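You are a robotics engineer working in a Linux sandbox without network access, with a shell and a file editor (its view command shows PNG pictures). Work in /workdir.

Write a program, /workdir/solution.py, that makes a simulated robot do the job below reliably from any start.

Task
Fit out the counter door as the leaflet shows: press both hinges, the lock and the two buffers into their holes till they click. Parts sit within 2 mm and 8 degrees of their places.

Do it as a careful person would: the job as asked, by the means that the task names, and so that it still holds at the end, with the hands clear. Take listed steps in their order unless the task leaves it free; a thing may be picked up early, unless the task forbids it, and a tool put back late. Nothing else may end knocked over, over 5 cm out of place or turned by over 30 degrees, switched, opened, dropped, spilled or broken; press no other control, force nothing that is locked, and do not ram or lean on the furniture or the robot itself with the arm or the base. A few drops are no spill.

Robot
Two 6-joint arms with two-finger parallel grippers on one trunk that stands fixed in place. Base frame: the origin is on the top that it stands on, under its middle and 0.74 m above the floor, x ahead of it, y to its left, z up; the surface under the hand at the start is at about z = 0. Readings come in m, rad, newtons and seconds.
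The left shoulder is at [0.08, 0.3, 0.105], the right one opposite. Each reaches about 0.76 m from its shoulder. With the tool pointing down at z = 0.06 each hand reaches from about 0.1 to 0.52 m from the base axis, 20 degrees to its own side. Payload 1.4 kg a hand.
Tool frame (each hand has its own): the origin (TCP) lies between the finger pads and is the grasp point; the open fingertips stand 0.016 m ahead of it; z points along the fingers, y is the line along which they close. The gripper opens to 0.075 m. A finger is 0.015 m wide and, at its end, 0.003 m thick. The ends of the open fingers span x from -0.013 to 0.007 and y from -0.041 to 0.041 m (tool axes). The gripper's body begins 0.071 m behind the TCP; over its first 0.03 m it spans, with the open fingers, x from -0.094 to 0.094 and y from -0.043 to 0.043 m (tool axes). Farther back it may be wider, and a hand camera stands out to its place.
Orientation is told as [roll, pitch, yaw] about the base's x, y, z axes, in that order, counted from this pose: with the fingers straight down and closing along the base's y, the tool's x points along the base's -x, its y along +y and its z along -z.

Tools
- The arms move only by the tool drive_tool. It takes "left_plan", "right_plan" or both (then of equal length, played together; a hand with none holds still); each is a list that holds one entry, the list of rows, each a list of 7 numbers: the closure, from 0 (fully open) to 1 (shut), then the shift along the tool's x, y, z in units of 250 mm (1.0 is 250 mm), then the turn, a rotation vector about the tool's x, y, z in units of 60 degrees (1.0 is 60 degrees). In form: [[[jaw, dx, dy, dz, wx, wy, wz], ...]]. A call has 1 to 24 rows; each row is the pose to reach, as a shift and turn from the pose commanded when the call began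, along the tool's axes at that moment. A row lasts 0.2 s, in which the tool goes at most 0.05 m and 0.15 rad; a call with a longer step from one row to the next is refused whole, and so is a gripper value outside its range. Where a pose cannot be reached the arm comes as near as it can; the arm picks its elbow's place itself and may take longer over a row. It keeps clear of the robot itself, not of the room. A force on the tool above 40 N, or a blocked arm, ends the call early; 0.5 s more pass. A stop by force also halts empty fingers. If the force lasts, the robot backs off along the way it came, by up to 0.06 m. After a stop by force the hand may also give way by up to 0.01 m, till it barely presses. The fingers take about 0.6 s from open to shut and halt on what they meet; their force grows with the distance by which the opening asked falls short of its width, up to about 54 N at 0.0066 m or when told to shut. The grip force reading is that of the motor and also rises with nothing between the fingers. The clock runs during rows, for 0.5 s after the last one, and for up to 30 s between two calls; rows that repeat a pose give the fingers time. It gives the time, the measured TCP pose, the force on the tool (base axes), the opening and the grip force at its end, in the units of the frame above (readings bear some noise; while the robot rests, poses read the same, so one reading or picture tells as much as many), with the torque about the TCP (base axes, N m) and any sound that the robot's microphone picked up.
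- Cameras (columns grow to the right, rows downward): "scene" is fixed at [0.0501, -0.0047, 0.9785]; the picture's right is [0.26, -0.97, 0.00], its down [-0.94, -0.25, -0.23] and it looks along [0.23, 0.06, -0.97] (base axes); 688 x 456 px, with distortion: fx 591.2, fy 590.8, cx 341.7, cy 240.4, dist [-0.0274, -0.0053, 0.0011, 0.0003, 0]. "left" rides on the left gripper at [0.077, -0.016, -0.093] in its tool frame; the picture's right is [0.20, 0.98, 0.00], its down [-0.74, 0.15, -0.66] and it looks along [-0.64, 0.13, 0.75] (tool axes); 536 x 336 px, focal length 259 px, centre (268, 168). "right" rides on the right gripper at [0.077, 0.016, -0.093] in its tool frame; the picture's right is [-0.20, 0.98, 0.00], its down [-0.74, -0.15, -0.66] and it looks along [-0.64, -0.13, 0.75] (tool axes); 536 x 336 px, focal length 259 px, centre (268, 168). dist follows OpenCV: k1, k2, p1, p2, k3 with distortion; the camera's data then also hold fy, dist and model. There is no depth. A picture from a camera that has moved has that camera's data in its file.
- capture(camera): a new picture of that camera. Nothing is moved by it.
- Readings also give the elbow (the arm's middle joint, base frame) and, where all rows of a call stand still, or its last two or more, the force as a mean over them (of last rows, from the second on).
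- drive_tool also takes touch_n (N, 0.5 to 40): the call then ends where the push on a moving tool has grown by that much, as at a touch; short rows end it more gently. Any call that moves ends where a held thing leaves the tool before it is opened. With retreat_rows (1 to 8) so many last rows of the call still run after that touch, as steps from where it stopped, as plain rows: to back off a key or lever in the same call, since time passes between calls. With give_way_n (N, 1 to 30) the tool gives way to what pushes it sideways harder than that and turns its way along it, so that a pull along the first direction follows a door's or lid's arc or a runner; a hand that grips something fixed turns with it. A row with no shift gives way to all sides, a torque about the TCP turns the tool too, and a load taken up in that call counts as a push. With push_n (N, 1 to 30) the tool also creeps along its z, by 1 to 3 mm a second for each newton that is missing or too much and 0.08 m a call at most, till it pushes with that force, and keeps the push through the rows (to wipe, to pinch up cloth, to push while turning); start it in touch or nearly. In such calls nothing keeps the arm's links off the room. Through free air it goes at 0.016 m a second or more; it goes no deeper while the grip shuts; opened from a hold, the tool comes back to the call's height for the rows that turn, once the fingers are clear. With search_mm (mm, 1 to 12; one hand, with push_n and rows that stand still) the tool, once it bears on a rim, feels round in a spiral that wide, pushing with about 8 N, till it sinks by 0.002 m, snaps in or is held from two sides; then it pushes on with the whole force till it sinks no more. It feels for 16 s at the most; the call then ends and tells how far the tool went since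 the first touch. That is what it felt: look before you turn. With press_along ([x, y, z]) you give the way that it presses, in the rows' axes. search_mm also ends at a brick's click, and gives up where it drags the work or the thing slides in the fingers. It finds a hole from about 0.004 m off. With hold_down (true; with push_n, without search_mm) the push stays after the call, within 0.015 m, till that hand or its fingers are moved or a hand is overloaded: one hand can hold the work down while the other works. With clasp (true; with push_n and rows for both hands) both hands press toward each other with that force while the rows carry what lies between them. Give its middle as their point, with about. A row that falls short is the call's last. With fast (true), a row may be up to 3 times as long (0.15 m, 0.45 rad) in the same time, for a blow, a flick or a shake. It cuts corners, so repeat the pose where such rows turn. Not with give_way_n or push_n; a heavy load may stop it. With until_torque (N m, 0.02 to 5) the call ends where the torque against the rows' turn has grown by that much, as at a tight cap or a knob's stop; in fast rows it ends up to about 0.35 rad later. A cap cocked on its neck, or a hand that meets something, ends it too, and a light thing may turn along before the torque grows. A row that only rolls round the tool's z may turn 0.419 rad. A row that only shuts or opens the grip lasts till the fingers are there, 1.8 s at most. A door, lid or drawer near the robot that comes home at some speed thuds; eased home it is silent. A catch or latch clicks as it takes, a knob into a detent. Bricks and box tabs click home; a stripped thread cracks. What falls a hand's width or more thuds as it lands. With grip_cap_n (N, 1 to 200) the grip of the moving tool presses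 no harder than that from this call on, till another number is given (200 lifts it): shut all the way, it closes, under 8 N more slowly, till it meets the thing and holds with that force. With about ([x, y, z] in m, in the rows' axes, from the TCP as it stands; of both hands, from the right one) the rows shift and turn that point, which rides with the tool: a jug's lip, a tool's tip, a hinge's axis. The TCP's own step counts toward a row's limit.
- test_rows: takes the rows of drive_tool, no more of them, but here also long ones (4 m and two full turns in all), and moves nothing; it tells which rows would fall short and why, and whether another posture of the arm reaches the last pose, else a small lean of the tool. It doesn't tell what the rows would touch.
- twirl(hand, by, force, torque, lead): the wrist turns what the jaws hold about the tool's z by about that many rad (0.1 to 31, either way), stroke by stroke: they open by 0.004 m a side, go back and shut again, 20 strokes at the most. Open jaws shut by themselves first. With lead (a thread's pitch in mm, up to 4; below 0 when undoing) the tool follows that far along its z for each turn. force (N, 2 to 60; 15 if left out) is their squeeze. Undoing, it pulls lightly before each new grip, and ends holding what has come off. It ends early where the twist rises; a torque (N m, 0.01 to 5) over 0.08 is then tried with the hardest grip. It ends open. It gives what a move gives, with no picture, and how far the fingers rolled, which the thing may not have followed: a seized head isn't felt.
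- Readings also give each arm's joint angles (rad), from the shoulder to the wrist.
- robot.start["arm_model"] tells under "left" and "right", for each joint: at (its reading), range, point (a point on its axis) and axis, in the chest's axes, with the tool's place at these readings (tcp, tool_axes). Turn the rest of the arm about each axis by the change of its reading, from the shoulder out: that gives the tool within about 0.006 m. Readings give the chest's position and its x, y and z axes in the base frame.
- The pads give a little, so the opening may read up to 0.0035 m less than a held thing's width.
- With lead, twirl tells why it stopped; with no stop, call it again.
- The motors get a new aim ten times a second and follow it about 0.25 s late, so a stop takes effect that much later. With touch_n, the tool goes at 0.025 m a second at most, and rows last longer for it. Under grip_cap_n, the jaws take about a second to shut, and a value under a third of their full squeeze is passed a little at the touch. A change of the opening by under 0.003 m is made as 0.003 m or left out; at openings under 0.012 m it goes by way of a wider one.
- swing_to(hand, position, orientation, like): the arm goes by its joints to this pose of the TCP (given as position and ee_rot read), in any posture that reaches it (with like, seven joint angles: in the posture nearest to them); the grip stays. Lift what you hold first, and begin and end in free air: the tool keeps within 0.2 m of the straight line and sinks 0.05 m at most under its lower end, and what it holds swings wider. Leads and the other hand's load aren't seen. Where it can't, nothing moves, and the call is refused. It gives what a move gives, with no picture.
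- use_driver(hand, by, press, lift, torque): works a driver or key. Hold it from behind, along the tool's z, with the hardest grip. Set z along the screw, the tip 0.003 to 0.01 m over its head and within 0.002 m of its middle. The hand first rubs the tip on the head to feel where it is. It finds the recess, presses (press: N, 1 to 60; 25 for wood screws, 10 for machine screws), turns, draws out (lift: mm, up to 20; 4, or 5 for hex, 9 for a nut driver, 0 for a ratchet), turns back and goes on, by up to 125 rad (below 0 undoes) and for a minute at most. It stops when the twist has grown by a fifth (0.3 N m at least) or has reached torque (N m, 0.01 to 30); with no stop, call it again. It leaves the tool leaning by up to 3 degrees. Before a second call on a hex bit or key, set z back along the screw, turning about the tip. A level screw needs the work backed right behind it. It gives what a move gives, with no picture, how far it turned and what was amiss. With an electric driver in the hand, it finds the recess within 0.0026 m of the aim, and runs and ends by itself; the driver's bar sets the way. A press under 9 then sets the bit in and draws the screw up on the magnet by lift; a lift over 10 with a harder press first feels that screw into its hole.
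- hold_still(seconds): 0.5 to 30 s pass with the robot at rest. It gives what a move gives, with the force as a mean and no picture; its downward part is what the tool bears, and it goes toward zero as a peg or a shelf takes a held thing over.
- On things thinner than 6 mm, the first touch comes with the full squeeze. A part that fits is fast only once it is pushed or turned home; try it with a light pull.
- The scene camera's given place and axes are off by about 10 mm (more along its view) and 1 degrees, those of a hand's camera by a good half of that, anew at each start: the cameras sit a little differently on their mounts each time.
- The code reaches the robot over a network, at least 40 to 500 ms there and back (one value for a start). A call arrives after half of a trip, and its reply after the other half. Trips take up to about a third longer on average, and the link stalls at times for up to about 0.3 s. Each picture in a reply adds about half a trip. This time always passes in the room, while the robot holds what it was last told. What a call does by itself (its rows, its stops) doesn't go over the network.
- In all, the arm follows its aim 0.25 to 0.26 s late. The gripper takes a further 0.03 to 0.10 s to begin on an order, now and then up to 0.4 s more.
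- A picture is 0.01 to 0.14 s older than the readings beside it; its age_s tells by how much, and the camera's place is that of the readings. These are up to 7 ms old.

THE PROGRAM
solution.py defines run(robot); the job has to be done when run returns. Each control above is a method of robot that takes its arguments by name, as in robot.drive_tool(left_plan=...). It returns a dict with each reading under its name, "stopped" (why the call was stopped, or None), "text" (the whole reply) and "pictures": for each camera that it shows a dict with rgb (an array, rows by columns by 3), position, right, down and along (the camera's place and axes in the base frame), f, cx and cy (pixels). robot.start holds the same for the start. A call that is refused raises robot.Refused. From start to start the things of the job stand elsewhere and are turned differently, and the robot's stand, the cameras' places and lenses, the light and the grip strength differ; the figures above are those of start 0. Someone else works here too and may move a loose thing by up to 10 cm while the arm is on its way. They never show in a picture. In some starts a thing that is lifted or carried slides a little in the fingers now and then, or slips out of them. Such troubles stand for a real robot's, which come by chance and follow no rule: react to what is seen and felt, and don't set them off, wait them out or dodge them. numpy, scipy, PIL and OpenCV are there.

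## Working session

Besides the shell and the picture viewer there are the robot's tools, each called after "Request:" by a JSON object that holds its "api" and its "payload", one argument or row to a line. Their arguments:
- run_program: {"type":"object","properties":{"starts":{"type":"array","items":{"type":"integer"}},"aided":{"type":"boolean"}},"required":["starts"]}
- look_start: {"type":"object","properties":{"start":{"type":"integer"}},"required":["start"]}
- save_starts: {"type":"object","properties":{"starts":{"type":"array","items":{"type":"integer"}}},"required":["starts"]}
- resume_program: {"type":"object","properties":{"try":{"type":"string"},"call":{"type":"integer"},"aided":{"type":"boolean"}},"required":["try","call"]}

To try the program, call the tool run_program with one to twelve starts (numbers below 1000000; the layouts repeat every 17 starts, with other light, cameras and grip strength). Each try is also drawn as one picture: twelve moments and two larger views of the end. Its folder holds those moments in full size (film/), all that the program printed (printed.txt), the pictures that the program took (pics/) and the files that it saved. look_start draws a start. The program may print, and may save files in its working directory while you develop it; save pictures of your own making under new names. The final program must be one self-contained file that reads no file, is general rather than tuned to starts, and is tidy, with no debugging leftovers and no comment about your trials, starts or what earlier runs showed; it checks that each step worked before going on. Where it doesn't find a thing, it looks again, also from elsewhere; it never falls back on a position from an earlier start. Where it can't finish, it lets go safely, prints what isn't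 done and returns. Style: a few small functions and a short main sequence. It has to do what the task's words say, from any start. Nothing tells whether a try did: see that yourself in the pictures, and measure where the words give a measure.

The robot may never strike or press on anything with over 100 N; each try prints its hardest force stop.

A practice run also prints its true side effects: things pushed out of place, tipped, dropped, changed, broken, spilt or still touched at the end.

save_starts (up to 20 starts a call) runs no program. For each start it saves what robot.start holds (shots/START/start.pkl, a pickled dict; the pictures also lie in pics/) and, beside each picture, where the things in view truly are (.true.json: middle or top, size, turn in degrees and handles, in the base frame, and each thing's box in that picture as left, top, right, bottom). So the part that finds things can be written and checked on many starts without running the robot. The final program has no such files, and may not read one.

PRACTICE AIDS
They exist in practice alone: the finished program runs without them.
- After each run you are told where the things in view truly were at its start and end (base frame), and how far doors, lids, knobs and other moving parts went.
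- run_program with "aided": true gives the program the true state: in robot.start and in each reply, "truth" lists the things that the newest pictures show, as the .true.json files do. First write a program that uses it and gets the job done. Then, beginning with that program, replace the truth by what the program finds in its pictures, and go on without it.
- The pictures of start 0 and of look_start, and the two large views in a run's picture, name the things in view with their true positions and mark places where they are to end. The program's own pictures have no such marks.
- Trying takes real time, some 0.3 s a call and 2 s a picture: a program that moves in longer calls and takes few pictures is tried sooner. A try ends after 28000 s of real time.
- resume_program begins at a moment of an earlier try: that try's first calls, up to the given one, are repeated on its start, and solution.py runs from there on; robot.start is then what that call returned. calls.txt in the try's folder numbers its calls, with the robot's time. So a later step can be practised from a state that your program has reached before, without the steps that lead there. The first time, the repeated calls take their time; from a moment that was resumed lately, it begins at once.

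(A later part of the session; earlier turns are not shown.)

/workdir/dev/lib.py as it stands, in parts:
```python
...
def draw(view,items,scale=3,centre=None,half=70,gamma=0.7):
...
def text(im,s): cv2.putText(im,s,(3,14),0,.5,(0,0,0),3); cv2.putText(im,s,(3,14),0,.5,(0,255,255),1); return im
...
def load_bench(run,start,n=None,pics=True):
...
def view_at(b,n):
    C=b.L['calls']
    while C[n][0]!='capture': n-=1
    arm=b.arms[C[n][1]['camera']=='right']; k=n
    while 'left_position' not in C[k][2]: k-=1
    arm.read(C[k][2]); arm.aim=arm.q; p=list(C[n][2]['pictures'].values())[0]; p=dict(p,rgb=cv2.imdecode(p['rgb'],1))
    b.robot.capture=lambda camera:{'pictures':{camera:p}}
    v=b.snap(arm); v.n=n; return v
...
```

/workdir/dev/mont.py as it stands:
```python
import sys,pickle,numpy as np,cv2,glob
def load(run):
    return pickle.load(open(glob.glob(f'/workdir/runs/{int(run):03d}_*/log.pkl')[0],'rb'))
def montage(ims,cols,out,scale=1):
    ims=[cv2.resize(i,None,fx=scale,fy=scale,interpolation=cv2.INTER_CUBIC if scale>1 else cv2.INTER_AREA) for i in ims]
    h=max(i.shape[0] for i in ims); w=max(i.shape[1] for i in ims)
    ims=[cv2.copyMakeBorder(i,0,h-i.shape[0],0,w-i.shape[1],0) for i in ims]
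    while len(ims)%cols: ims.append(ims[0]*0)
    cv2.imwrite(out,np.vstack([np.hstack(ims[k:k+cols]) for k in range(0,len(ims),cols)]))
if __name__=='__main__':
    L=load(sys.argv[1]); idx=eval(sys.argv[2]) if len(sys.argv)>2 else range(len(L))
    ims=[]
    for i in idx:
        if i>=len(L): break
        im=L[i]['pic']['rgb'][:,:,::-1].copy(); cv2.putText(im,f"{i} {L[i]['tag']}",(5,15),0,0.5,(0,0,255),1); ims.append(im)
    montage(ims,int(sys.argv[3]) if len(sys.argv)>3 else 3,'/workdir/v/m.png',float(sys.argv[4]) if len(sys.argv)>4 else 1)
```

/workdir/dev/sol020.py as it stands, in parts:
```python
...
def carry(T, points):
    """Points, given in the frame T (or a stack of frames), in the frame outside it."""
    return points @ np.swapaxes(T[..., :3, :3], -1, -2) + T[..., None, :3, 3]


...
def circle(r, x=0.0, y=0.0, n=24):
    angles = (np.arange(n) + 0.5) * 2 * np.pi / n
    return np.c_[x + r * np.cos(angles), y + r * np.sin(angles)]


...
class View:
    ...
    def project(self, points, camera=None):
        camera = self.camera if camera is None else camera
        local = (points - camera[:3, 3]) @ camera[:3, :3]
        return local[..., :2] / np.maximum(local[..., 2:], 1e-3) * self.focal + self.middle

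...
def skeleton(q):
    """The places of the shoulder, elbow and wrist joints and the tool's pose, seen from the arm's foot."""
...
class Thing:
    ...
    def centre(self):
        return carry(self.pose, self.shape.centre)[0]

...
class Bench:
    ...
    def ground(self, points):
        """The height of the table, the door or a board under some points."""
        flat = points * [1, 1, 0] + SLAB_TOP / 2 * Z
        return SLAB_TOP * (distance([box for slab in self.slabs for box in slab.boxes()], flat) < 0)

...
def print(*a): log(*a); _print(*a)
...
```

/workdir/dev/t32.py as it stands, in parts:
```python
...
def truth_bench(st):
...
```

```bash
cd /workdir; grep -n "press \|firm\|home?\|heard\|  ! " runs/020_start3[4-9]/log.txt runs/020_start4*/log.txt | cut -c1-260 | sed 's/runs\/020_//; s/\/log.txt//' | head -230
```

```text
start34:38:242 t650     !  snap
start34:39:243 t651   firm [-2.1 -1.6 -0.1  1.4 -1.2 -0.3] F[-4.4, 0.8, 30.7] heard: snap
start34:40:255 t675   home? True (np.float64(0.5936195015932252), np.float32(463.51483))
start34:56:287 t782     !  snap
start34:57:288 t783   firm [ 4.1 -1.  -0.4  0.9  4.8 -0.9] F[1.9, -13.4, 30.4] heard: snap
start34:58:302 t817   home? True (np.float64(0.5481806626271596), np.float32(509.58475))
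start34:74:330 t907     !  snap
start34:75:331 t908   firm [ 0.6 -0.9 -0.   0.3  0.8 -1.2] F[-1.7, 0.4, 29.5] heard: snap
start34:76:343 t932   home? True (np.float64(0.6390494303600094), np.float32(443.15198))
start34:94:382 t1055     !  snap
start34:95:383 t1056   press right 0.0 tilt -20 [ 0.8 -3.5 -0.1 -1.3 -1.  -0.7] F[-6.9, -7.0, 27.3] heard: snap
start34:96:394 t1075   home? True (np.float64(0.8805028852874939), np.float32(182.65436))
start34:109:431 t1183     ! stopped in row 22 (left hand): the held thing left the tool; the commanded pose is now the measured one 
start34:139:534 t1448     !  snap
start34:140:535 t1449   press right 0.0 tilt -10 [-0.8 -1.3 -0.2 -0.3  1.4  0.6] F[-1.5, -3.5, 29.2] heard: snap
start34:141:545 t1468   home? True (np.float64(0.8364462511219694), np.float32(191.20172))
start35:33:181 t543     !  snap
start35:34:182 t544   firm [ 0.8  1.   0.1 -0.8  0.2 -0. ] F[-1.2, 3.4, 29.5] heard: snap
start35:35:194 t569   home? True (np.float64(0.7233809004767043), np.float32(545.94147))
start35:53:225 t681     !  snap
start35:54:226 t682   firm [ 2.9  2.   0.4 -1.2  1.9 -0.9] F[0.9, 6.7, 29.8] heard: snap
start35:55:237 t706   home? True (np.float64(0.7321375928063667), np.float32(525.17395))
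start35:60:248 t739     ! stopped in row 10 (left hand): the held thing left the tool; the commanded pose is now the measured one 
start35:68:275 t812     ! stopped in row 5 (left hand): the held thing left the tool; the commanded pose is now the measured one 
start35:100:362 t1100   firm [-2.5  1.  -1.6 -2.7  0.4  6.8] F[-8.1, -8.3, 29.9] 
start35:103:372 t1128   press left 0.0 tilt -20 [-0.6 -2.6  0.3 -3.8  1.2 -2.3] F[-9.2, 4.2, 31.0] 
start35:120:409 t1263     !  snap
start35:121:410 t1264   firm [-0.259  0.747 -0.052 -0.368 -0.078 -0.845] F[-2.9, 1.2, 30.1] heard: snap
start35:122:421 t1286   home? True (np.float64(0.7753034265400534), np.float32(416.54663))
start35:148:483 t1470     !  snap
start35:149:484 t1470   press left 0.0 tilt -20 [-2.9 -2.2  0.5 -0.4  1.3  1.2] F[-7.1, 4.2, 29.9] heard: snap
start35:150:496 t1494   home? True (np.float64(0.9009809847196981), np.float32(187.4))
start35:184:590 t1740     !  snap
start35:185:591 t1741   press left 0.0 tilt 20 [ 0.7  0.6 -1.  -1.7 -1.3 -0.9] F[2.1, 10.5, 31.8] heard: snap
start35:186:601 t1763   home? True (np.float64(0.8767417492401567), np.float32(187.16559))
start36:33:195 t518     !  snap
start36:34:196 t519   firm [ 1.9  1.4  0.  -2.2  1.  -0.1] F[-2.0, -2.3, 29.1] heard: snap
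start36:35:209 t549   home? True (np.float64(0.6220651715675115), np.float32(509.1224))
start36:51:238 t638     !  snap
start36:52:239 t639   firm [ 2.1 -1.5  0.7 -0.2  0.9 -1. ] F[-1.0, 2.8, 29.1] heard: snap
start36:53:252 t667   home? True (np.float64(0.48518355845050176), np.float32(570.7394))
start36:69:279 t748     !  snap
start36:70:280 t748     !  pop
start36:71:280 t748   firm [-0.   0.9  0.  -0.6  0.4 -0.7] F[1.1, 1.5, 29.9] heard: snap
start36:72:281 t750     !  snap
start36:73:295 t779   home? True (np.float64(0.40675323403370245), np.float32(427.1989))
start36:99:359 t947     !  snap
start36:100:360 t948   press right 0.0 tilt -10 [-0.2 -1.4  0.5 -0.8  0.1  0.5] F[-3.4, -3.2, 31.3] heard: snap
start36:101:371 t969   home? True (np.float64(0.8680309822719345), np.float32(187.23491))
start36:139:518 t1309     !  snap
start36:140:519 t1310   press left 0.0 tilt -10 [-1.3 -0.5 -0.2  0.2  1.7  3. ] F[-3.9, 2.6, 30.9] heard: snap
start36:141:529 t1328   home? True (np.float64(0.7469559545596317), np.float32(184.90074))
start37:38:245 t716     !  snap
start37:39:246 t718   firm [-0.5 -1.7  0.5  1.2  0.1  0.4] F[-4.6, 3.3, 29.0] heard: snap
start37:40:257 t741   home? True (np.float64(0.5094966800908053), np.float32(526.27673))
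start37:64:299 t898     !  snap
start37:65:300 t899   firm [ 4.1 -1.1  0.3  0.   3.7 -1.1] F[-3.1, -5.5, 26.4] heard: snap
start37:66:315 t938   home? True (np.float64(0.45010415985177243), np.float32(470.08868))
start37:82:346 t1046     !  snap
start37:83:347 t1047   firm [ 1.3 -0.1  0.3  0.6 -0.3 -1.6] F[-2.6, -5.8, 28.9] heard: snap
start37:84:359 t1073   home? True (np.float64(0.524628263196965), np.float32(451.88666))
start37:102:396 t1210     !  snap
start37:103:397 t1211   press right 0.0 tilt -20 [ 0.1 -3.3 -0.1 -1.5  0.7  1.7] F[-9.1, -4.8, 30.0] heard: snap
start37:104:408 t1237   home? True (np.float64(0.8200480376236469), np.float32(185.31361))
start37:138:505 t1521     ! stopped in row 16 (left hand): the force on the tool passed its limit at 45 N (the readings are from after the stop); the commanded pose is now the measured one snap
start37:139:506 t1522   press left 0.0 tilt 20 [  5.3   7.8   0.9   6.6 -20.9  12.5] F[-0.2, -1.2, 0.3] heard: snap | stops so far: 1, the hardest at 45 N | stopped in row 16 (left hand): the force on the tool passed its limit at 45 N (the rea
start37:140:518 t1552   home? False (np.float64(0.029619312033238455), np.float32(187.87859))
start37:240:716 t2030     ! stopped in row 4 (right hand): the force on the tool changed by as much as was asked; the commanded pose now lies on the row's line, as far along as the tool got 
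start37:340:957 t2832     ! stopped in row 14 (right hand): the force on the tool passed its limit at 43 N (the readings are from after the stop); the commanded pose is now the measured one 
start37:351:1001 t2947     ! stopped in row 9 (left hand): the force on the tool changed by as much as was asked; the commanded pose now lies on the row's line, as far along as the tool got 
start38:35:233 t648     !  snap
start38:36:234 t649   firm [ 2.1 -1.3 -0.2  0.7  1.7 -0.4] F[0.8, -4.7, 30.2] heard: snap
start38:37:245 t673   home? True (np.float64(0.47769944334733944), np.float32(551.5493))
start38:53:274 t772     !  snap
start38:54:275 t773   firm [-2.6 -2.2 -0.7  0.7 -1.6 -0. ] F[-2.3, 0.9, 28.4] heard: snap
start38:55:286 t798   home? True (np.float64(0.707685759734826), np.float32(508.64368))
start38:71:315 t892     !  snap
start38:72:316 t893   firm [ 0.  -0.5  0.3  0.1  1.  -1.2] F[-2.6, 1.8, 28.7] heard: snap
start38:73:328 t917   home? True (np.float64(0.5263624915826806), np.float32(452.31015))
start38:99:395 t1110     !  snap
start38:100:396 t1111   press right 0.0 tilt -20 [ 1.1 -3.4 -0.3 -1.2 -0.   0.8] F[-9.5, -4.9, 29.5] heard: snap
start38:101:407 t1133   home? True (np.float64(0.7775591727804703), np.float32(182.97668))
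start39:40:247 t631     !  snap
start39:41:248 t632   firm [-0.7  1.   0.3 -0.4  0.5  0.1] F[-3.4, -2.4, 28.8] heard: snap
start39:42:259 t654   home? True (np.float64(0.6320950877570064), np.float32(481.57037))
start39:50:278 t709     ! stopped in row 8 (left hand): the force on the tool changed by as much as was asked; the commanded pose now lies on the row's line, as far along as the tool got 
start39:67:318 t832     !  snap
start39:68:319 t833   firm [-0.9  2.8  0.5 -1.4 -0.2  0.3] F[-5.0, -1.1, 29.3] heard: snap
start39:69:332 t862   home? True (np.float64(0.5770288080475002), np.float32(494.24484))
start39:83:357 t939     !  snap
start39:86:360 t945   firm [-1.6  0.8  0.1  0.2 -0.7 -2.5] F[0.6, 2.1, 27.2] 
start39:87:375 t975   home? True (np.float64(0.4959814724527285), np.float32(460.6474))
start39:113:446 t1170     !  snap
start39:114:447 t1171   press right 0.0 tilt 20 [-3.   5.3  1.1 -2.3  3.9  1.7] F[10.0, -11.1, 30.1] heard: snap
start39:115:459 t1196   home? True (np.float64(0.6921926613141668), np.float32(186.05353))
start39:141:527 t1376     !  snap
start39:142:528 t1377   press left 0.0 tilt -20 [ 0.1 -3.5 -0.1  0.2 -0.5  0.7] F[-7.6, 6.6, 30.2] heard: snap
start39:143:539 t1397   home? True (np.float64(0.6321211381374737), np.float32(183.55258))
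start40:32:187 t492     !  snap
start40:33:188 t492   firm [ 1.7  1.   0.2 -0.5  1.   0.1] F[0.1, -0.8, 30.0] heard: snap
start40:34:200 t516   home? True (np.float64(0.5193733590500269), np.float32(552.693))
start40:50:231 t618     !  snap
start40:51:232 t619   firm [ 2.8 -2.3  0.2  2.4  3.1 -0.5] F[-1.6, 2.9, 28.8] heard: snap
start40:52:245 t652   home? True (np.float64(0.6395945013836876), np.float32(529.5344))
start40:68:275 t748     !  snap
start40:69:276 t749   firm [ 0.1  0.5 -0.2 -1.1  0.6 -0.5] F[1.0, -1.2, 29.6] heard: snap
start40:70:288 t771   home? True (np.float64(0.519777778713419), np.float32(447.78793))
start40:78:306 t819     ! stopped in row 9 (left hand): the force on the tool changed by as much as was asked; the commanded pose now lies on the row's line, as far along as the tool got 
start40:97:355 t951     !  snap
start40:98:356 t952   press left 0.0 tilt -20 [-1.2 -1.9  0.3 -1.9  1.   0.2] F[-4.4, 8.0, 30.0] heard: snap
start40:99:368 t977   home? True (np.float64(0.8758519026245013), np.float32(179.09827))
start40:125:435 t1160     !  snap
start40:126:436 t1160   press right 0.0 tilt -10 [-1.4 -0.3  0.2 -0.   2.4  1.8] F[-2.5, -4.8, 31.1] heard: snap
start40:127:447 t1181   home? True (np.float64(0.6850459325923144), np.float32(185.87845))
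start41:32:187 t488     !  snap
start41:33:188 t489   firm [-1.1 -0.8  0.4 -0.1 -1.   0.9] F[-3.6, -1.8, 30.2] heard: snap
start41:34:200 t512   home? True (np.float64(0.629460917152549), np.float32(488.37396))
start41:50:227 t592   firm [-0.6  2.4  0.2 -1.4 -1.4  2.5] F[1.8, 2.7, 29.2] 
start41:53:238 t622     !  snap
start41:54:239 t623   press right 0.034 tilt 0 [1.4 3.  0.1 0.6 1.4 0.8] F[-6.1, -2.4, 29.3] heard: snap
start41:55:252 t654   home? True (np.float64(0.5197553102718114), np.float32(506.58682))
start41:69:277 t729     !  snap
start41:72:279 t734     !  pop
start41:73:280 t735   firm [-1.4 -1.2  0.6  0.9 -0.8 -0.6] F[0.7, -0.7, 28.3] heard: pop
start41:74:281 t737     !  snap
start41:75:291 t756   home? True (np.float64(0.5180905776241436), np.float32(455.1217))
start41:91:315 t820   firm [ 0.3 -1.8 -0.   0.8  0.2 -0.3] F[-3.5, -6.0, 30.9] 
start41:92:316 t822     !  snap
start41:93:326 t839   home? True (np.float64(0.8282442651773384), np.float32(183.75308))
start41:119:392 t1001     !  snap
start41:120:393 t1002   press left 0.0 tilt -20 [ 1.  -2.5 -0.1 -0.6  0.9 -0.7] F[-8.5, 4.2, 31.4] heard: snap
start41:121:404 t1022   home? True (np.float64(0.7330198153315836), np.float32(185.81671))
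start42:39:259 t699     !  snap
start42:40:260 t700   firm [-1.5  0.2  0.9  0.1 -1.7 -0.1] F[-1.7, -0.9, 29.8] heard: snap
start42:41:272 t726   home? True (np.float64(0.7254113852730946), np.float32(499.7431))
start42:69:318 t884     !  snap
start42:70:319 t885   firm [ 2.   1.4  0.2 -1.5  0.4 -1.3] F[3.0, 4.8, 28.5] heard: snap
start42:71:333 t916   home? True (np.float64(0.6645667814917633), np.float32(567.65247))
start42:85:360 t1008     !  snap
start42:88:363 t1014   firm [-2.2  0.   0.4  0.7 -1.1 -1.4] F[-4.3, -5.2, 28.5] 
start42:89:378 t1049   home? True (np.float64(0.45682621861564837), np.float32(427.38123))
start42:115:440 t1220     !  snap
start42:116:441 t1221   press left 0.0 tilt -20 [ 0.3 -1.8 -0.   0.1  0.   0.8] F[-5.9, 6.3, 32.2] heard: snap
start42:117:452 t1245   home? True (np.float64(0.7746008390493766), np.float32(187.41084))
start42:140:530 t1425     ! stopped in row 8 (right hand): the force on the tool changed by as much as was asked; the commanded pose now lies on the row's line, as far along as the tool got 
start42:172:630 t1697     !  snap
start42:173:631 t1698   press right 0.0 tilt -20 [-3.1 -2.9  0.6 -1.3  2.7  0.9] F[-8.4, -3.5, 27.8] heard: snap
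start42:174:642 t1720   home? True (np.float64(0.7733795985258862), np.float32(188.5504))
start43:40:197 t536     !  snap
start43:41:198 t536   firm [-0.4 -1.2 -0.1  0.7  0.2  0. ] F[1.9, -1.1, 29.8] heard: snap
start43:42:209 t558   home? True (np.float64(0.52500213837219), np.float32(553.99243))
start43:58:238 t652     !  snap
start43:59:239 t653   firm [-1.2  1.7 -0.4 -1.4 -1.   0.5] F[-3.0, 1.0, 30.5] heard: snap
start43:60:250 t676   home? True (np.float64(0.5683130825336892), np.float32(511.0909))
start43:76:281 t776     !  snap
start43:77:282 t776   firm [-1.6 -0.9  0.1 -0.8 -0.  -1.5] F[-4.5, -0.9, 29.3] heard: snap
start43:78:293 t797   home? True (np.float64(0.4337289666949564), np.float32(432.23596))
start43:175:587 t1620     !  snap
start43:176:588 t1621   press left 0.0 tilt -20 [-0.1 -3.7  0.1 -1.8  0.6  1.4] F[-8.1, 5.1, 30.2] heard: snap
start43:177:599 t1641   home? True (np.float64(0.8175962416860904), np.float32(181.7926))
start43:211:699 t1906   press right 0.0 tilt -10 [-3.2  0.   0.1  0.8  2.7  2.5] F[-6.9, -1.4, 29.3] 
start43:259:844 t2276     !  snap
start43:260:845 t2277   press right 0.0 tilt -20 [ 2.2 -2.6 -0.5 -3.1 -2.9  0. ] F[-8.7, -4.2, 31.2] heard: snap
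start43:261:856 t2296   home? True (np.float64(0.5215433299387285), np.float32(183.09467))
start45:35:204 t540     !  snap
start45:36:205 t541   firm [ 2.5  1.8  0.  -2.3  1.3 -0.6] F[-1.7, -4.2, 28.1] heard: snap
start45:37:216 t561   home? True (np.float64(0.6485940826355819), np.float32(560.9977))
start45:53:245 t651     !  snap
start45:54:246 t652   firm [ 2.  -1.2  0.   1.6  1.7 -0.2] F[2.0, -1.1, 29.5] heard: snap
start45:55:258 t681   home? True (np.float64(0.5788434057739903), np.float32(577.7822))
start45:69:285 t766     !  snap
start45:72:288 t773   firm [-1.6  1.9  0.  -0.6  0.2 -1. ] F[6.6, 1.4, 28.7] 
start45:73:302 t802   home? True (np.float64(0.47674200986200005), np.float32(459.75665))
start45:99:364 t963     !  snap
start45:100:365 t963   press right 0.0 tilt -20 [ 0.1 -1.8 -0.1 -1.  -0.  -0.8] F[-5.2, -7.7, 30.2] heard: snap
start45:101:375 t981   home? True (np.float64(0.8985414262051713), np.float32(188.84543))
start45:135:546 t1363     !  snap
start45:136:547 t1364   press left 0.0 tilt -10 [-1.2 -0.4 -0.  -0.5  0.9  1.9] F[-4.7, 3.0, 30.8] heard: snap
start45:137:558 t1385   home? True (np.float64(0.7999630858624626), np.float32(188.6522))
start49:36:201 t583     !  snap
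start49:37:202 t584   firm [-3.4 -1.3 -0.4  1.6 -3.  -0.4] F[-3.2, 4.8, 29.6] heard: snap
start49:38:213 t607   home? True (np.float64(0.5758654776465043), np.float32(501.18738))
start49:62:271 t778     !  snap
start49:63:272 t778   firm [ 2.  -1.5  0.1  2.1  2.3 -0.4] F[0.5, -2.9, 30.2] heard: snap
start49:64:283 t799   home? True (np.float64(0.5954444001789245), np.float32(577.558))
start49:80:312 t891     !  snap
start49:81:313 t892   firm [ 0.5 -0.4  0.3  0.6  0.9 -0.6] F[-1.1, -4.4, 30.3] heard: snap
start49:82:325 t918   home? True (np.float64(0.5279739609910997), np.float32(459.6443))
start49:90:343 t963     ! stopped in row 7 (left hand): the force on the tool changed by as much as was asked; the commanded pose now lies on the row's line, as far along as the tool got 
start49:109:392 t1102     !  snap
start49:110:393 t1103   press right 0.0 tilt -20 [ 0.4 -3.4 -0.3 -0.9  0.3 -0.5] F[-8.5, -4.9, 30.6] heard: snap
start49:111:404 t1124   home? True (np.float64(0.8431518798138988), np.float32(190.2197))
start49:137:471 t1303   press left 0.0 tilt -20 [-0.5 -1.   0.  -0.4  0.8 -1.9] F[0.3, -2.6, 8.4] 
start49:141:492 t1358     !  snap
start49:142:493 t1359   press right 0.0 tilt 20 [ 0.5  0.5 -0.6 -1.7 -0.8 -0.3] F[-5.7, 8.0, 30.5] heard: snap
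start49:143:504 t1380   home? True (np.float64(0.8068413793400606), np.float32(180.99654))
```

```bash
cd /workdir; sed -n 100,135p runs/020_start38/log.txt | cut -c1-220; grep -h "REFUSED" runs/020_*/log.txt | cut -c1-260; ls runs/020_start38; cat dev/t32.py dev/t33.py; cat dev/truthworld.py
```

```text
396 t1111   press right 0.0 tilt -20 [ 1.1 -3.4 -0.3 -1.2 -0.   0.8] F[-9.5, -4.9, 29.5] heard: snap
407 t1133   home? True (np.float64(0.7775591727804703), np.float32(182.97668))
407 t1133 plan buffer
407 t1133 pick buffer left cost 24.7 tilts 15 -75 0.030
411 t1143 Trying again: no free way for the left arm
422 t1166   inspect buffer [ 0.117 -0.247  0.009] tilt 90 0.78 [ 0.7  0.7  0.7 26.3 32.3 55.3]
422 t1166 plan buffer
422 t1166 pick buffer left cost 24.3 tilts -45 45 0.030
427 t1180 Trying again: no free way for the left arm
436 t1200   inspect buffer [ 0.118 -0.248  0.008] tilt 90 0.76 [ 0.7  0.7  0.6 59.6 37.6 33.5]
436 t1200 plan buffer
436 t1200 pick buffer left cost 26.8 tilts 15 -75 0.030
441 t1213 Trying again: no free way for the left arm
453 t1238   inspect buffer [ 0.118 -0.247  0.008] tilt 90 0.8 [ 0.7  0.7  0.8 32.9 40.  54.7]
453 t1238 plan buffer
453 t1238 pick buffer left cost 22.1 tilts -34 -99 0.036
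458 t1257 Trying again: no free way for the left arm
469 t1278   inspect buffer [ 0.118 -0.247  0.008] tilt 90 0.76 [ 0.6  0.7  0.7 35.7 39.5 23.4]
469 t1278 plan buffer
469 t1278 pick buffer left cost 22.4 tilts -21 88 0.035
473 t1293 Trying again: no free way for the left arm
483 t1314   inspect buffer [ 0.118 -0.247  0.008] tilt 90 0.78 [ 0.7  0.6  0.7 49.1 40.  23.7]
483 t1314 plan buffer
483 t1314 pick buffer left cost 23.0 tilts -38 88 0.035
487 t1328 Trying again: no free way for the left arm
497 t1346   inspect buffer [ 0.117 -0.247  0.008] tilt 88 0.78 [ 0.6  0.7  0.8 31.4 29.3 53.5]
497 t1346 plan buffer
497 t1346 pick buffer left cost 24.0 tilts -43 45 0.030
502 t1361 Trying again: no free way for the left arm
513 t1384   inspect buffer [ 0.117 -0.247  0.008] tilt 90 0.78 [ 0.6  0.7  0.7 29.  29.6 51.6]
513 t1384 plan buffer
513 t1384 pick buffer left cost 26.7 tilts -33 60 0.022
518 t1399 Trying again: no free way for the left arm
529 t1422   inspect buffer [ 0.118 -0.247  0.009] tilt 90 0.79 [ 0.7  0.7  0.7 33.6 39.  52.3]
529 t1422 plan buffer
529 t1422 pick buffer left cost 28.1 tilts -33 60 0.022
839 t2192 REFUSED swing_to it found no way there; nothing moved
842 t2197 REFUSED swing_to it found no way there; nothing moved
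bench205.pkl
bench245.pkl
bench286.pkl
bench328.pkl
bench355.pkl
bench407.pkl
bench422.pkl
bench436.pkl
bench453.pkl
bench469.pkl
bench483.pkl
bench497.pkl
bench513.pkl
bench529.pkl
bench544.pkl
bench559.pkl
bench574.pkl
bench772.pkl
bench786.pkl
bench800.pkl
bench813.pkl
bench826.pkl
bench840.pkl
bench853.pkl
bench868.pkl
bench881.pkl
bench895.pkl
bench908.pkl
bench931.pkl
bench945.pkl
bench961.pkl
calls.txt
film
film.png
log.pkl
log.txt
pics
printed.txt
solution.py
from lib import *
def truth_bench(st):
    tr=[]
    for s in (st,st+17):
        for f in glob.glob(f'/workdir/shots/{s}/pics/*.true.json'):
            t=json.load(open(f)); t=t if isinstance(t,list) else t['things']
            for x in t:
                if not any(x['name']==y['name'] and norm(np.subtract(x['centre'],y['centre']))<.02 for y in tr): tr.append(x)
    r=Fake(); r.start=pickle.load(open(f'/workdir/shots/{st}/start.pkl','rb')); b=Bench(r); from_truth(b,tr); b.headroom=0
    for t in tr:
        for key,kind in zip(('concealed','brass','buffer'),KINDS):
            if key in t['name']:
                tilt=t['tilt']*(t['tilt']>10); tilt=-tilt if key=='concealed' and tilt<95 else tilt
                R=about(Z,t['yaw']*DEG)@about(X,tilt*DEG); T=pose(R,np.array(t['centre'])-R@kind.shape.centre)
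                if tilt or t['foot_top_z'][0]<.0005: T=raised(T,-carry(T,kind.shape.corners)[:,2].min())
                b.parts.append(mkpart(kind.name,T))
    return b
tl=lambda T:np.arccos(np.clip(-T[2,2],-1,1))/DEG*np.sign(T[2,0])
if __name__=='__main__':
  print([len(k.grips.hold) for k in KINDS])
  for st in map(int,sys.argv[1:]):
    b=truth_bench(st)
    for kind in KINDS:
        for p in b.kin(kind):
            out=[]; t=time.time()
            for s in kind.spots:
                P=Plan(b,p,s)
                if np.isfinite(P.cost):
                    arm,hold,o=P.first_grip(); out.append('%.1f %s %.0f/%.0f o%.0f'%(P.cost,arm.hand[0],tl(p.pose@hold),tl(hold),o/MM))
                else: out.append('INF %s %s'%(np.isfinite(P.picks).any(),np.isfinite(P.onward).any()))
            print(st,p.name,p.centre[:2],'t%.0f'%(np.arccos(p.pose[2,2])/DEG),' | '.join(out),'%.0fs'%(time.time()-t))
        b.parts=[p for p in b.parts if p.kind is not kind]+[mkpart(kind.name,b.door.pose@s) for s in kind.spots]
from t32 import *
for st,name,xy in ((3,'buffer',(.27,.32)),(12,'buffer',(.56,.34)),(12,'buffer',(.06,-.08)),(13,'buffer',(.22,.36)),(13,'lock',(.28,-.2))):
    b=truth_bench(st); p=min([p for p in b.parts if p.name==name],key=lambda p:norm(p.centre[:2]-xy)); kind=p.kind
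    b.parts=[x for x in b.parts if KINDS.index(x.kind)>=KINDS.index(kind)]
    slabs=[s for t in b.slabs for s in t.boxes()]; c=p.centre*[1,1,0]+.009*Z
    print(st,name,p.centre,'to slab %.1f  part %.1f'%(distance(slabs,c[None])[0]/MM,distance(slabs,carry(p.pose,p.shape.corners)).min()/MM),'leaflet %.0f'%(distance(b.leaflet,c[None])[0]/MM),'axis',p.pose[:3,2],[carry(inv(s.pose),p.centre)[0]/MM for s in b.slabs],[(inv(s.pose)@p.pose)[:3,2] for s in b.slabs])
    tools=(p.pose@kind.spins[:,None]@kind.grips.hold).reshape(-1,4,4); W=np.tile(kind.grips.width,len(kind.spins)); ok=(np.abs(tools[:,2,1])<.4)&(tools[:,2,2]<-.4); tools,W=tools[ok],W[ok]
    for a in b.arms:
        q=a.solve(raised(tools,GRAZE)); fr=np.minimum(slack(q),slack(a.solve(raised(tools,HOVER)))+.03); k=fr>.06
        if not k.any(): continue
        G={n:b.room(a,q[k],S,W[k]+6*MM,False)/MM for n,S in (('table',[TABLE]),('slabs',slabs),('mast',MAST),('leaf',b.leaflet),('parts',[s for x in b.parts if x is not p for s in x.boxes()] or MAST))}
        m=np.min(list(G.values()),0)
        for i in np.argsort(-m)[:3]: print('    ',a.hand,k.sum(),'of',len(k),'tilt %.0f'%tl(tools[k][i]),W[k][i],{n:round(float(g[i]),1) for n,g in G.items()})
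b=truth_bench(13); print((b.door.pose@KINDS[2].spots)[:,:3,3]); print(len(KINDS[2].grips.hold))
for st in range(17): print(st,(truth_bench(st).door.pose@KINDS[2].spots)[:,:2,3].ravel())
def leaflet_solids(T):
    return placed(T, [hull(np.array([[x, y, z] for x in (-0.215, 0.215) for y, z in ((-0.005, 0), (0.15, 0.27), (0.2, 0.27), (0.2, 0))]))])
def from_truth(bench, things):
    bench.boards, bench.parts = [], []
    for t in things:
        R = about(Z, t['yaw'] * DEG); c = np.array(t['centre'])
        if 'blank' in t['name']: bench.door = Thing('door', DOOR, pose(R, [c[0], c[1], SLAB_TOP]))
        if 'parts board' in t['name']: bench.boards.append(Thing('board', BOARD, pose(R, [c[0], c[1], SLAB_TOP])))
        if 'leaflet' in t['name']: bench.leaflet = leaflet_solids(pose(R, [c[0], c[1], 0]) @ pose(at=[0, -0.0965, 0]))
```

```bash
cd /workdir; cat > dev/t41.py <<'E'
from lib import *
b=load_bench(20,38,407,False)
a=b.arms[1]
for rest in ([0.35,-0.55,1.25,1.2,0,0],[0.9,-0.3,1.0,1.3,0,0],[1.1,-0.2,1.0,1.3,0,0]):
    q=np.array(rest,float); q[0]*=-1
    j,T=skeleton(q); print(rest, carry(a.plain_foot,j).round(3).tolist(), (a.plain_foot@T)[:3,3])
for st in range(17):
    from t32 import truth_bench
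    t=truth_bench(st); print(st,[(p.name[0],*p.centre[:2].round(2).tolist()) for p in t.parts if p.centre[2]<0.03 and t.ground(p.centre[None])[0]==0])
E
cd dev; python t41.py; cd ..; cat runs/020_start38/printed.txt | tail -5
```

```text
[0.35, -0.55, 1.25, 1.2, 0, 0] [[0.079, -0.307, 0.105], [-0.051, -0.26, 0.33], [0.054, -0.298, 0.556], [0.12, -0.322, 0.532]] [ 0.25 -0.37  0.44]
[0.9, -0.3, 1.0, 1.3, 0, 0] [[0.072, -0.316, 0.105], [0.024, -0.255, 0.357], [0.094, -0.342, 0.583], [0.135, -0.395, 0.552]] [ 0.22 -0.5   0.44]
[1.1, -0.2, 1.0, 1.3, 0, 0] [[0.069, -0.318, 0.105], [0.045, -0.271, 0.364], [0.106, -0.39, 0.577], [0.135, -0.447, 0.54]] [ 0.19 -0.56  0.42]
0 [('b', 0.27, 0.34), ('b', 0.22, -0.25)]
1 [('l', 0.11, 0.01), ('b', 0.55, 0.35), ('b', 0.18, -0.2)]
2 [('l', 0.32, -0.31), ('b', 0.39, -0.19), ('b', 0.3, 0.38)]
3 [('b', 0.26, 0.32), ('b', 0.33, -0.33)]
4 [('b', 0.26, 0.32), ('b', 0.21, -0.27)]
5 [('l', 0.22, -0.24), ('b', 0.23, 0.3), ('b', 0.19, -0.31)]
6 [('b', 0.3, 0.3), ('b', 0.42, -0.38)]
7 [('b', 0.23, 0.34)]
8 [('b', 0.24, 0.34), ('b', 0.22, -0.36)]
9 [('b', 0.42, -0.39), ('b', 0.32, 0.34)]
10 [('b', 0.33, 0.33), ('b', 0.42, -0.35)]
11 [('b', 0.21, 0.36), ('b', 0.41, -0.28)]
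12 [('h', 0.64, 0.27), ('h', 0.22, -0.19), ('b', 0.56, 0.34), ('b', 0.06, -0.08)]
13 [('b', 0.22, 0.36)]
14 [('l', 0.22, -0.26), ('b', 0.21, -0.37), ('b', 0.24, 0.34)]
15 [('h', 0.41, -0.38), ('b', 0.21, 0.17), ('b', 0.3, -0.44), ('l', 0.22, -0.34)]
16 [('b', 0.27, 0.36), ('b', 0.36, -0.33)]
Trying again: a pose was out of reach
Trying again: no free way for the left arm
Looking afresh: a buffer would not go home
call limit
cpu 337 s, pictures 220
```

View /workdir/runs/020_start38/film.png

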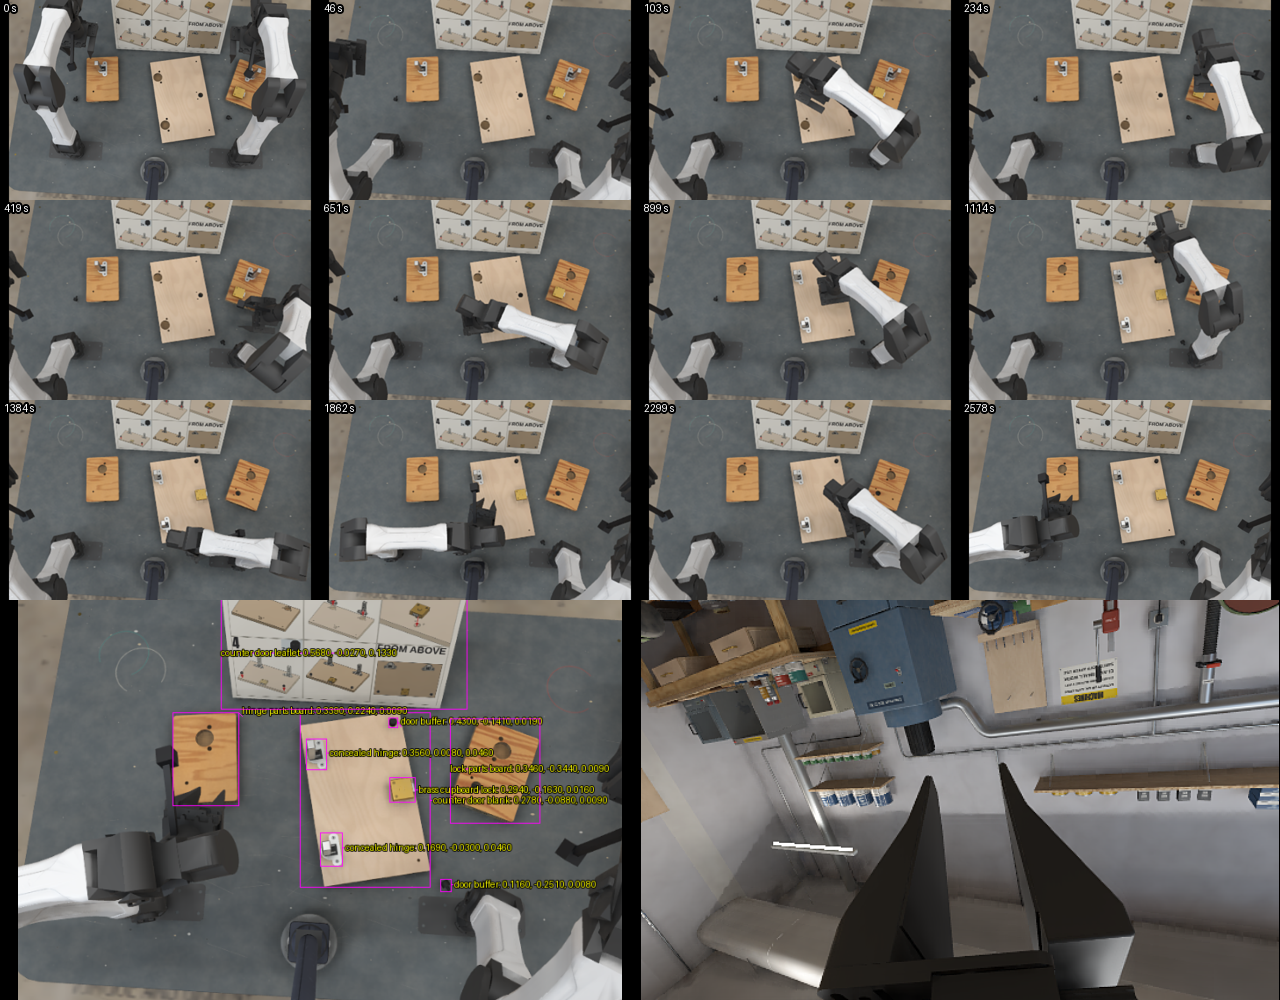

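```bash
cd /workdir/dev; cat > t42.py <<'E'
from lib import *
b=load_bench(20,38,422,False)
ims=[]
caps=[n for n,c in enumerate(b.L['calls']) if c[0]=='capture' and 411<n<470]
for n in caps[:9]:
    v=view_at(b,n); im=draw(v,[],1,gamma=0.5)
    for s in (-1,):
        for z in (0,0.13):
            P=v.project(np.c_[0.06+0.064*np.cos(np.arange(40)*.157),0.3*s+0.064*np.sin(np.arange(40)*.157),np.full(40,z)])
            for p in P: cv2.circle(im,tuple(np.clip(p,-999,999).astype(int).tolist()),2,(0,255,0) if z==0 else (0,0,255),-1)
    ims.append(text(im,str(n)))
cv2.imwrite('../v/m.png',np.vstack([np.hstack(ims[k:k+3]) for k in (0,3,6)]))
E
python t42.py
```

```text
(no output)
```

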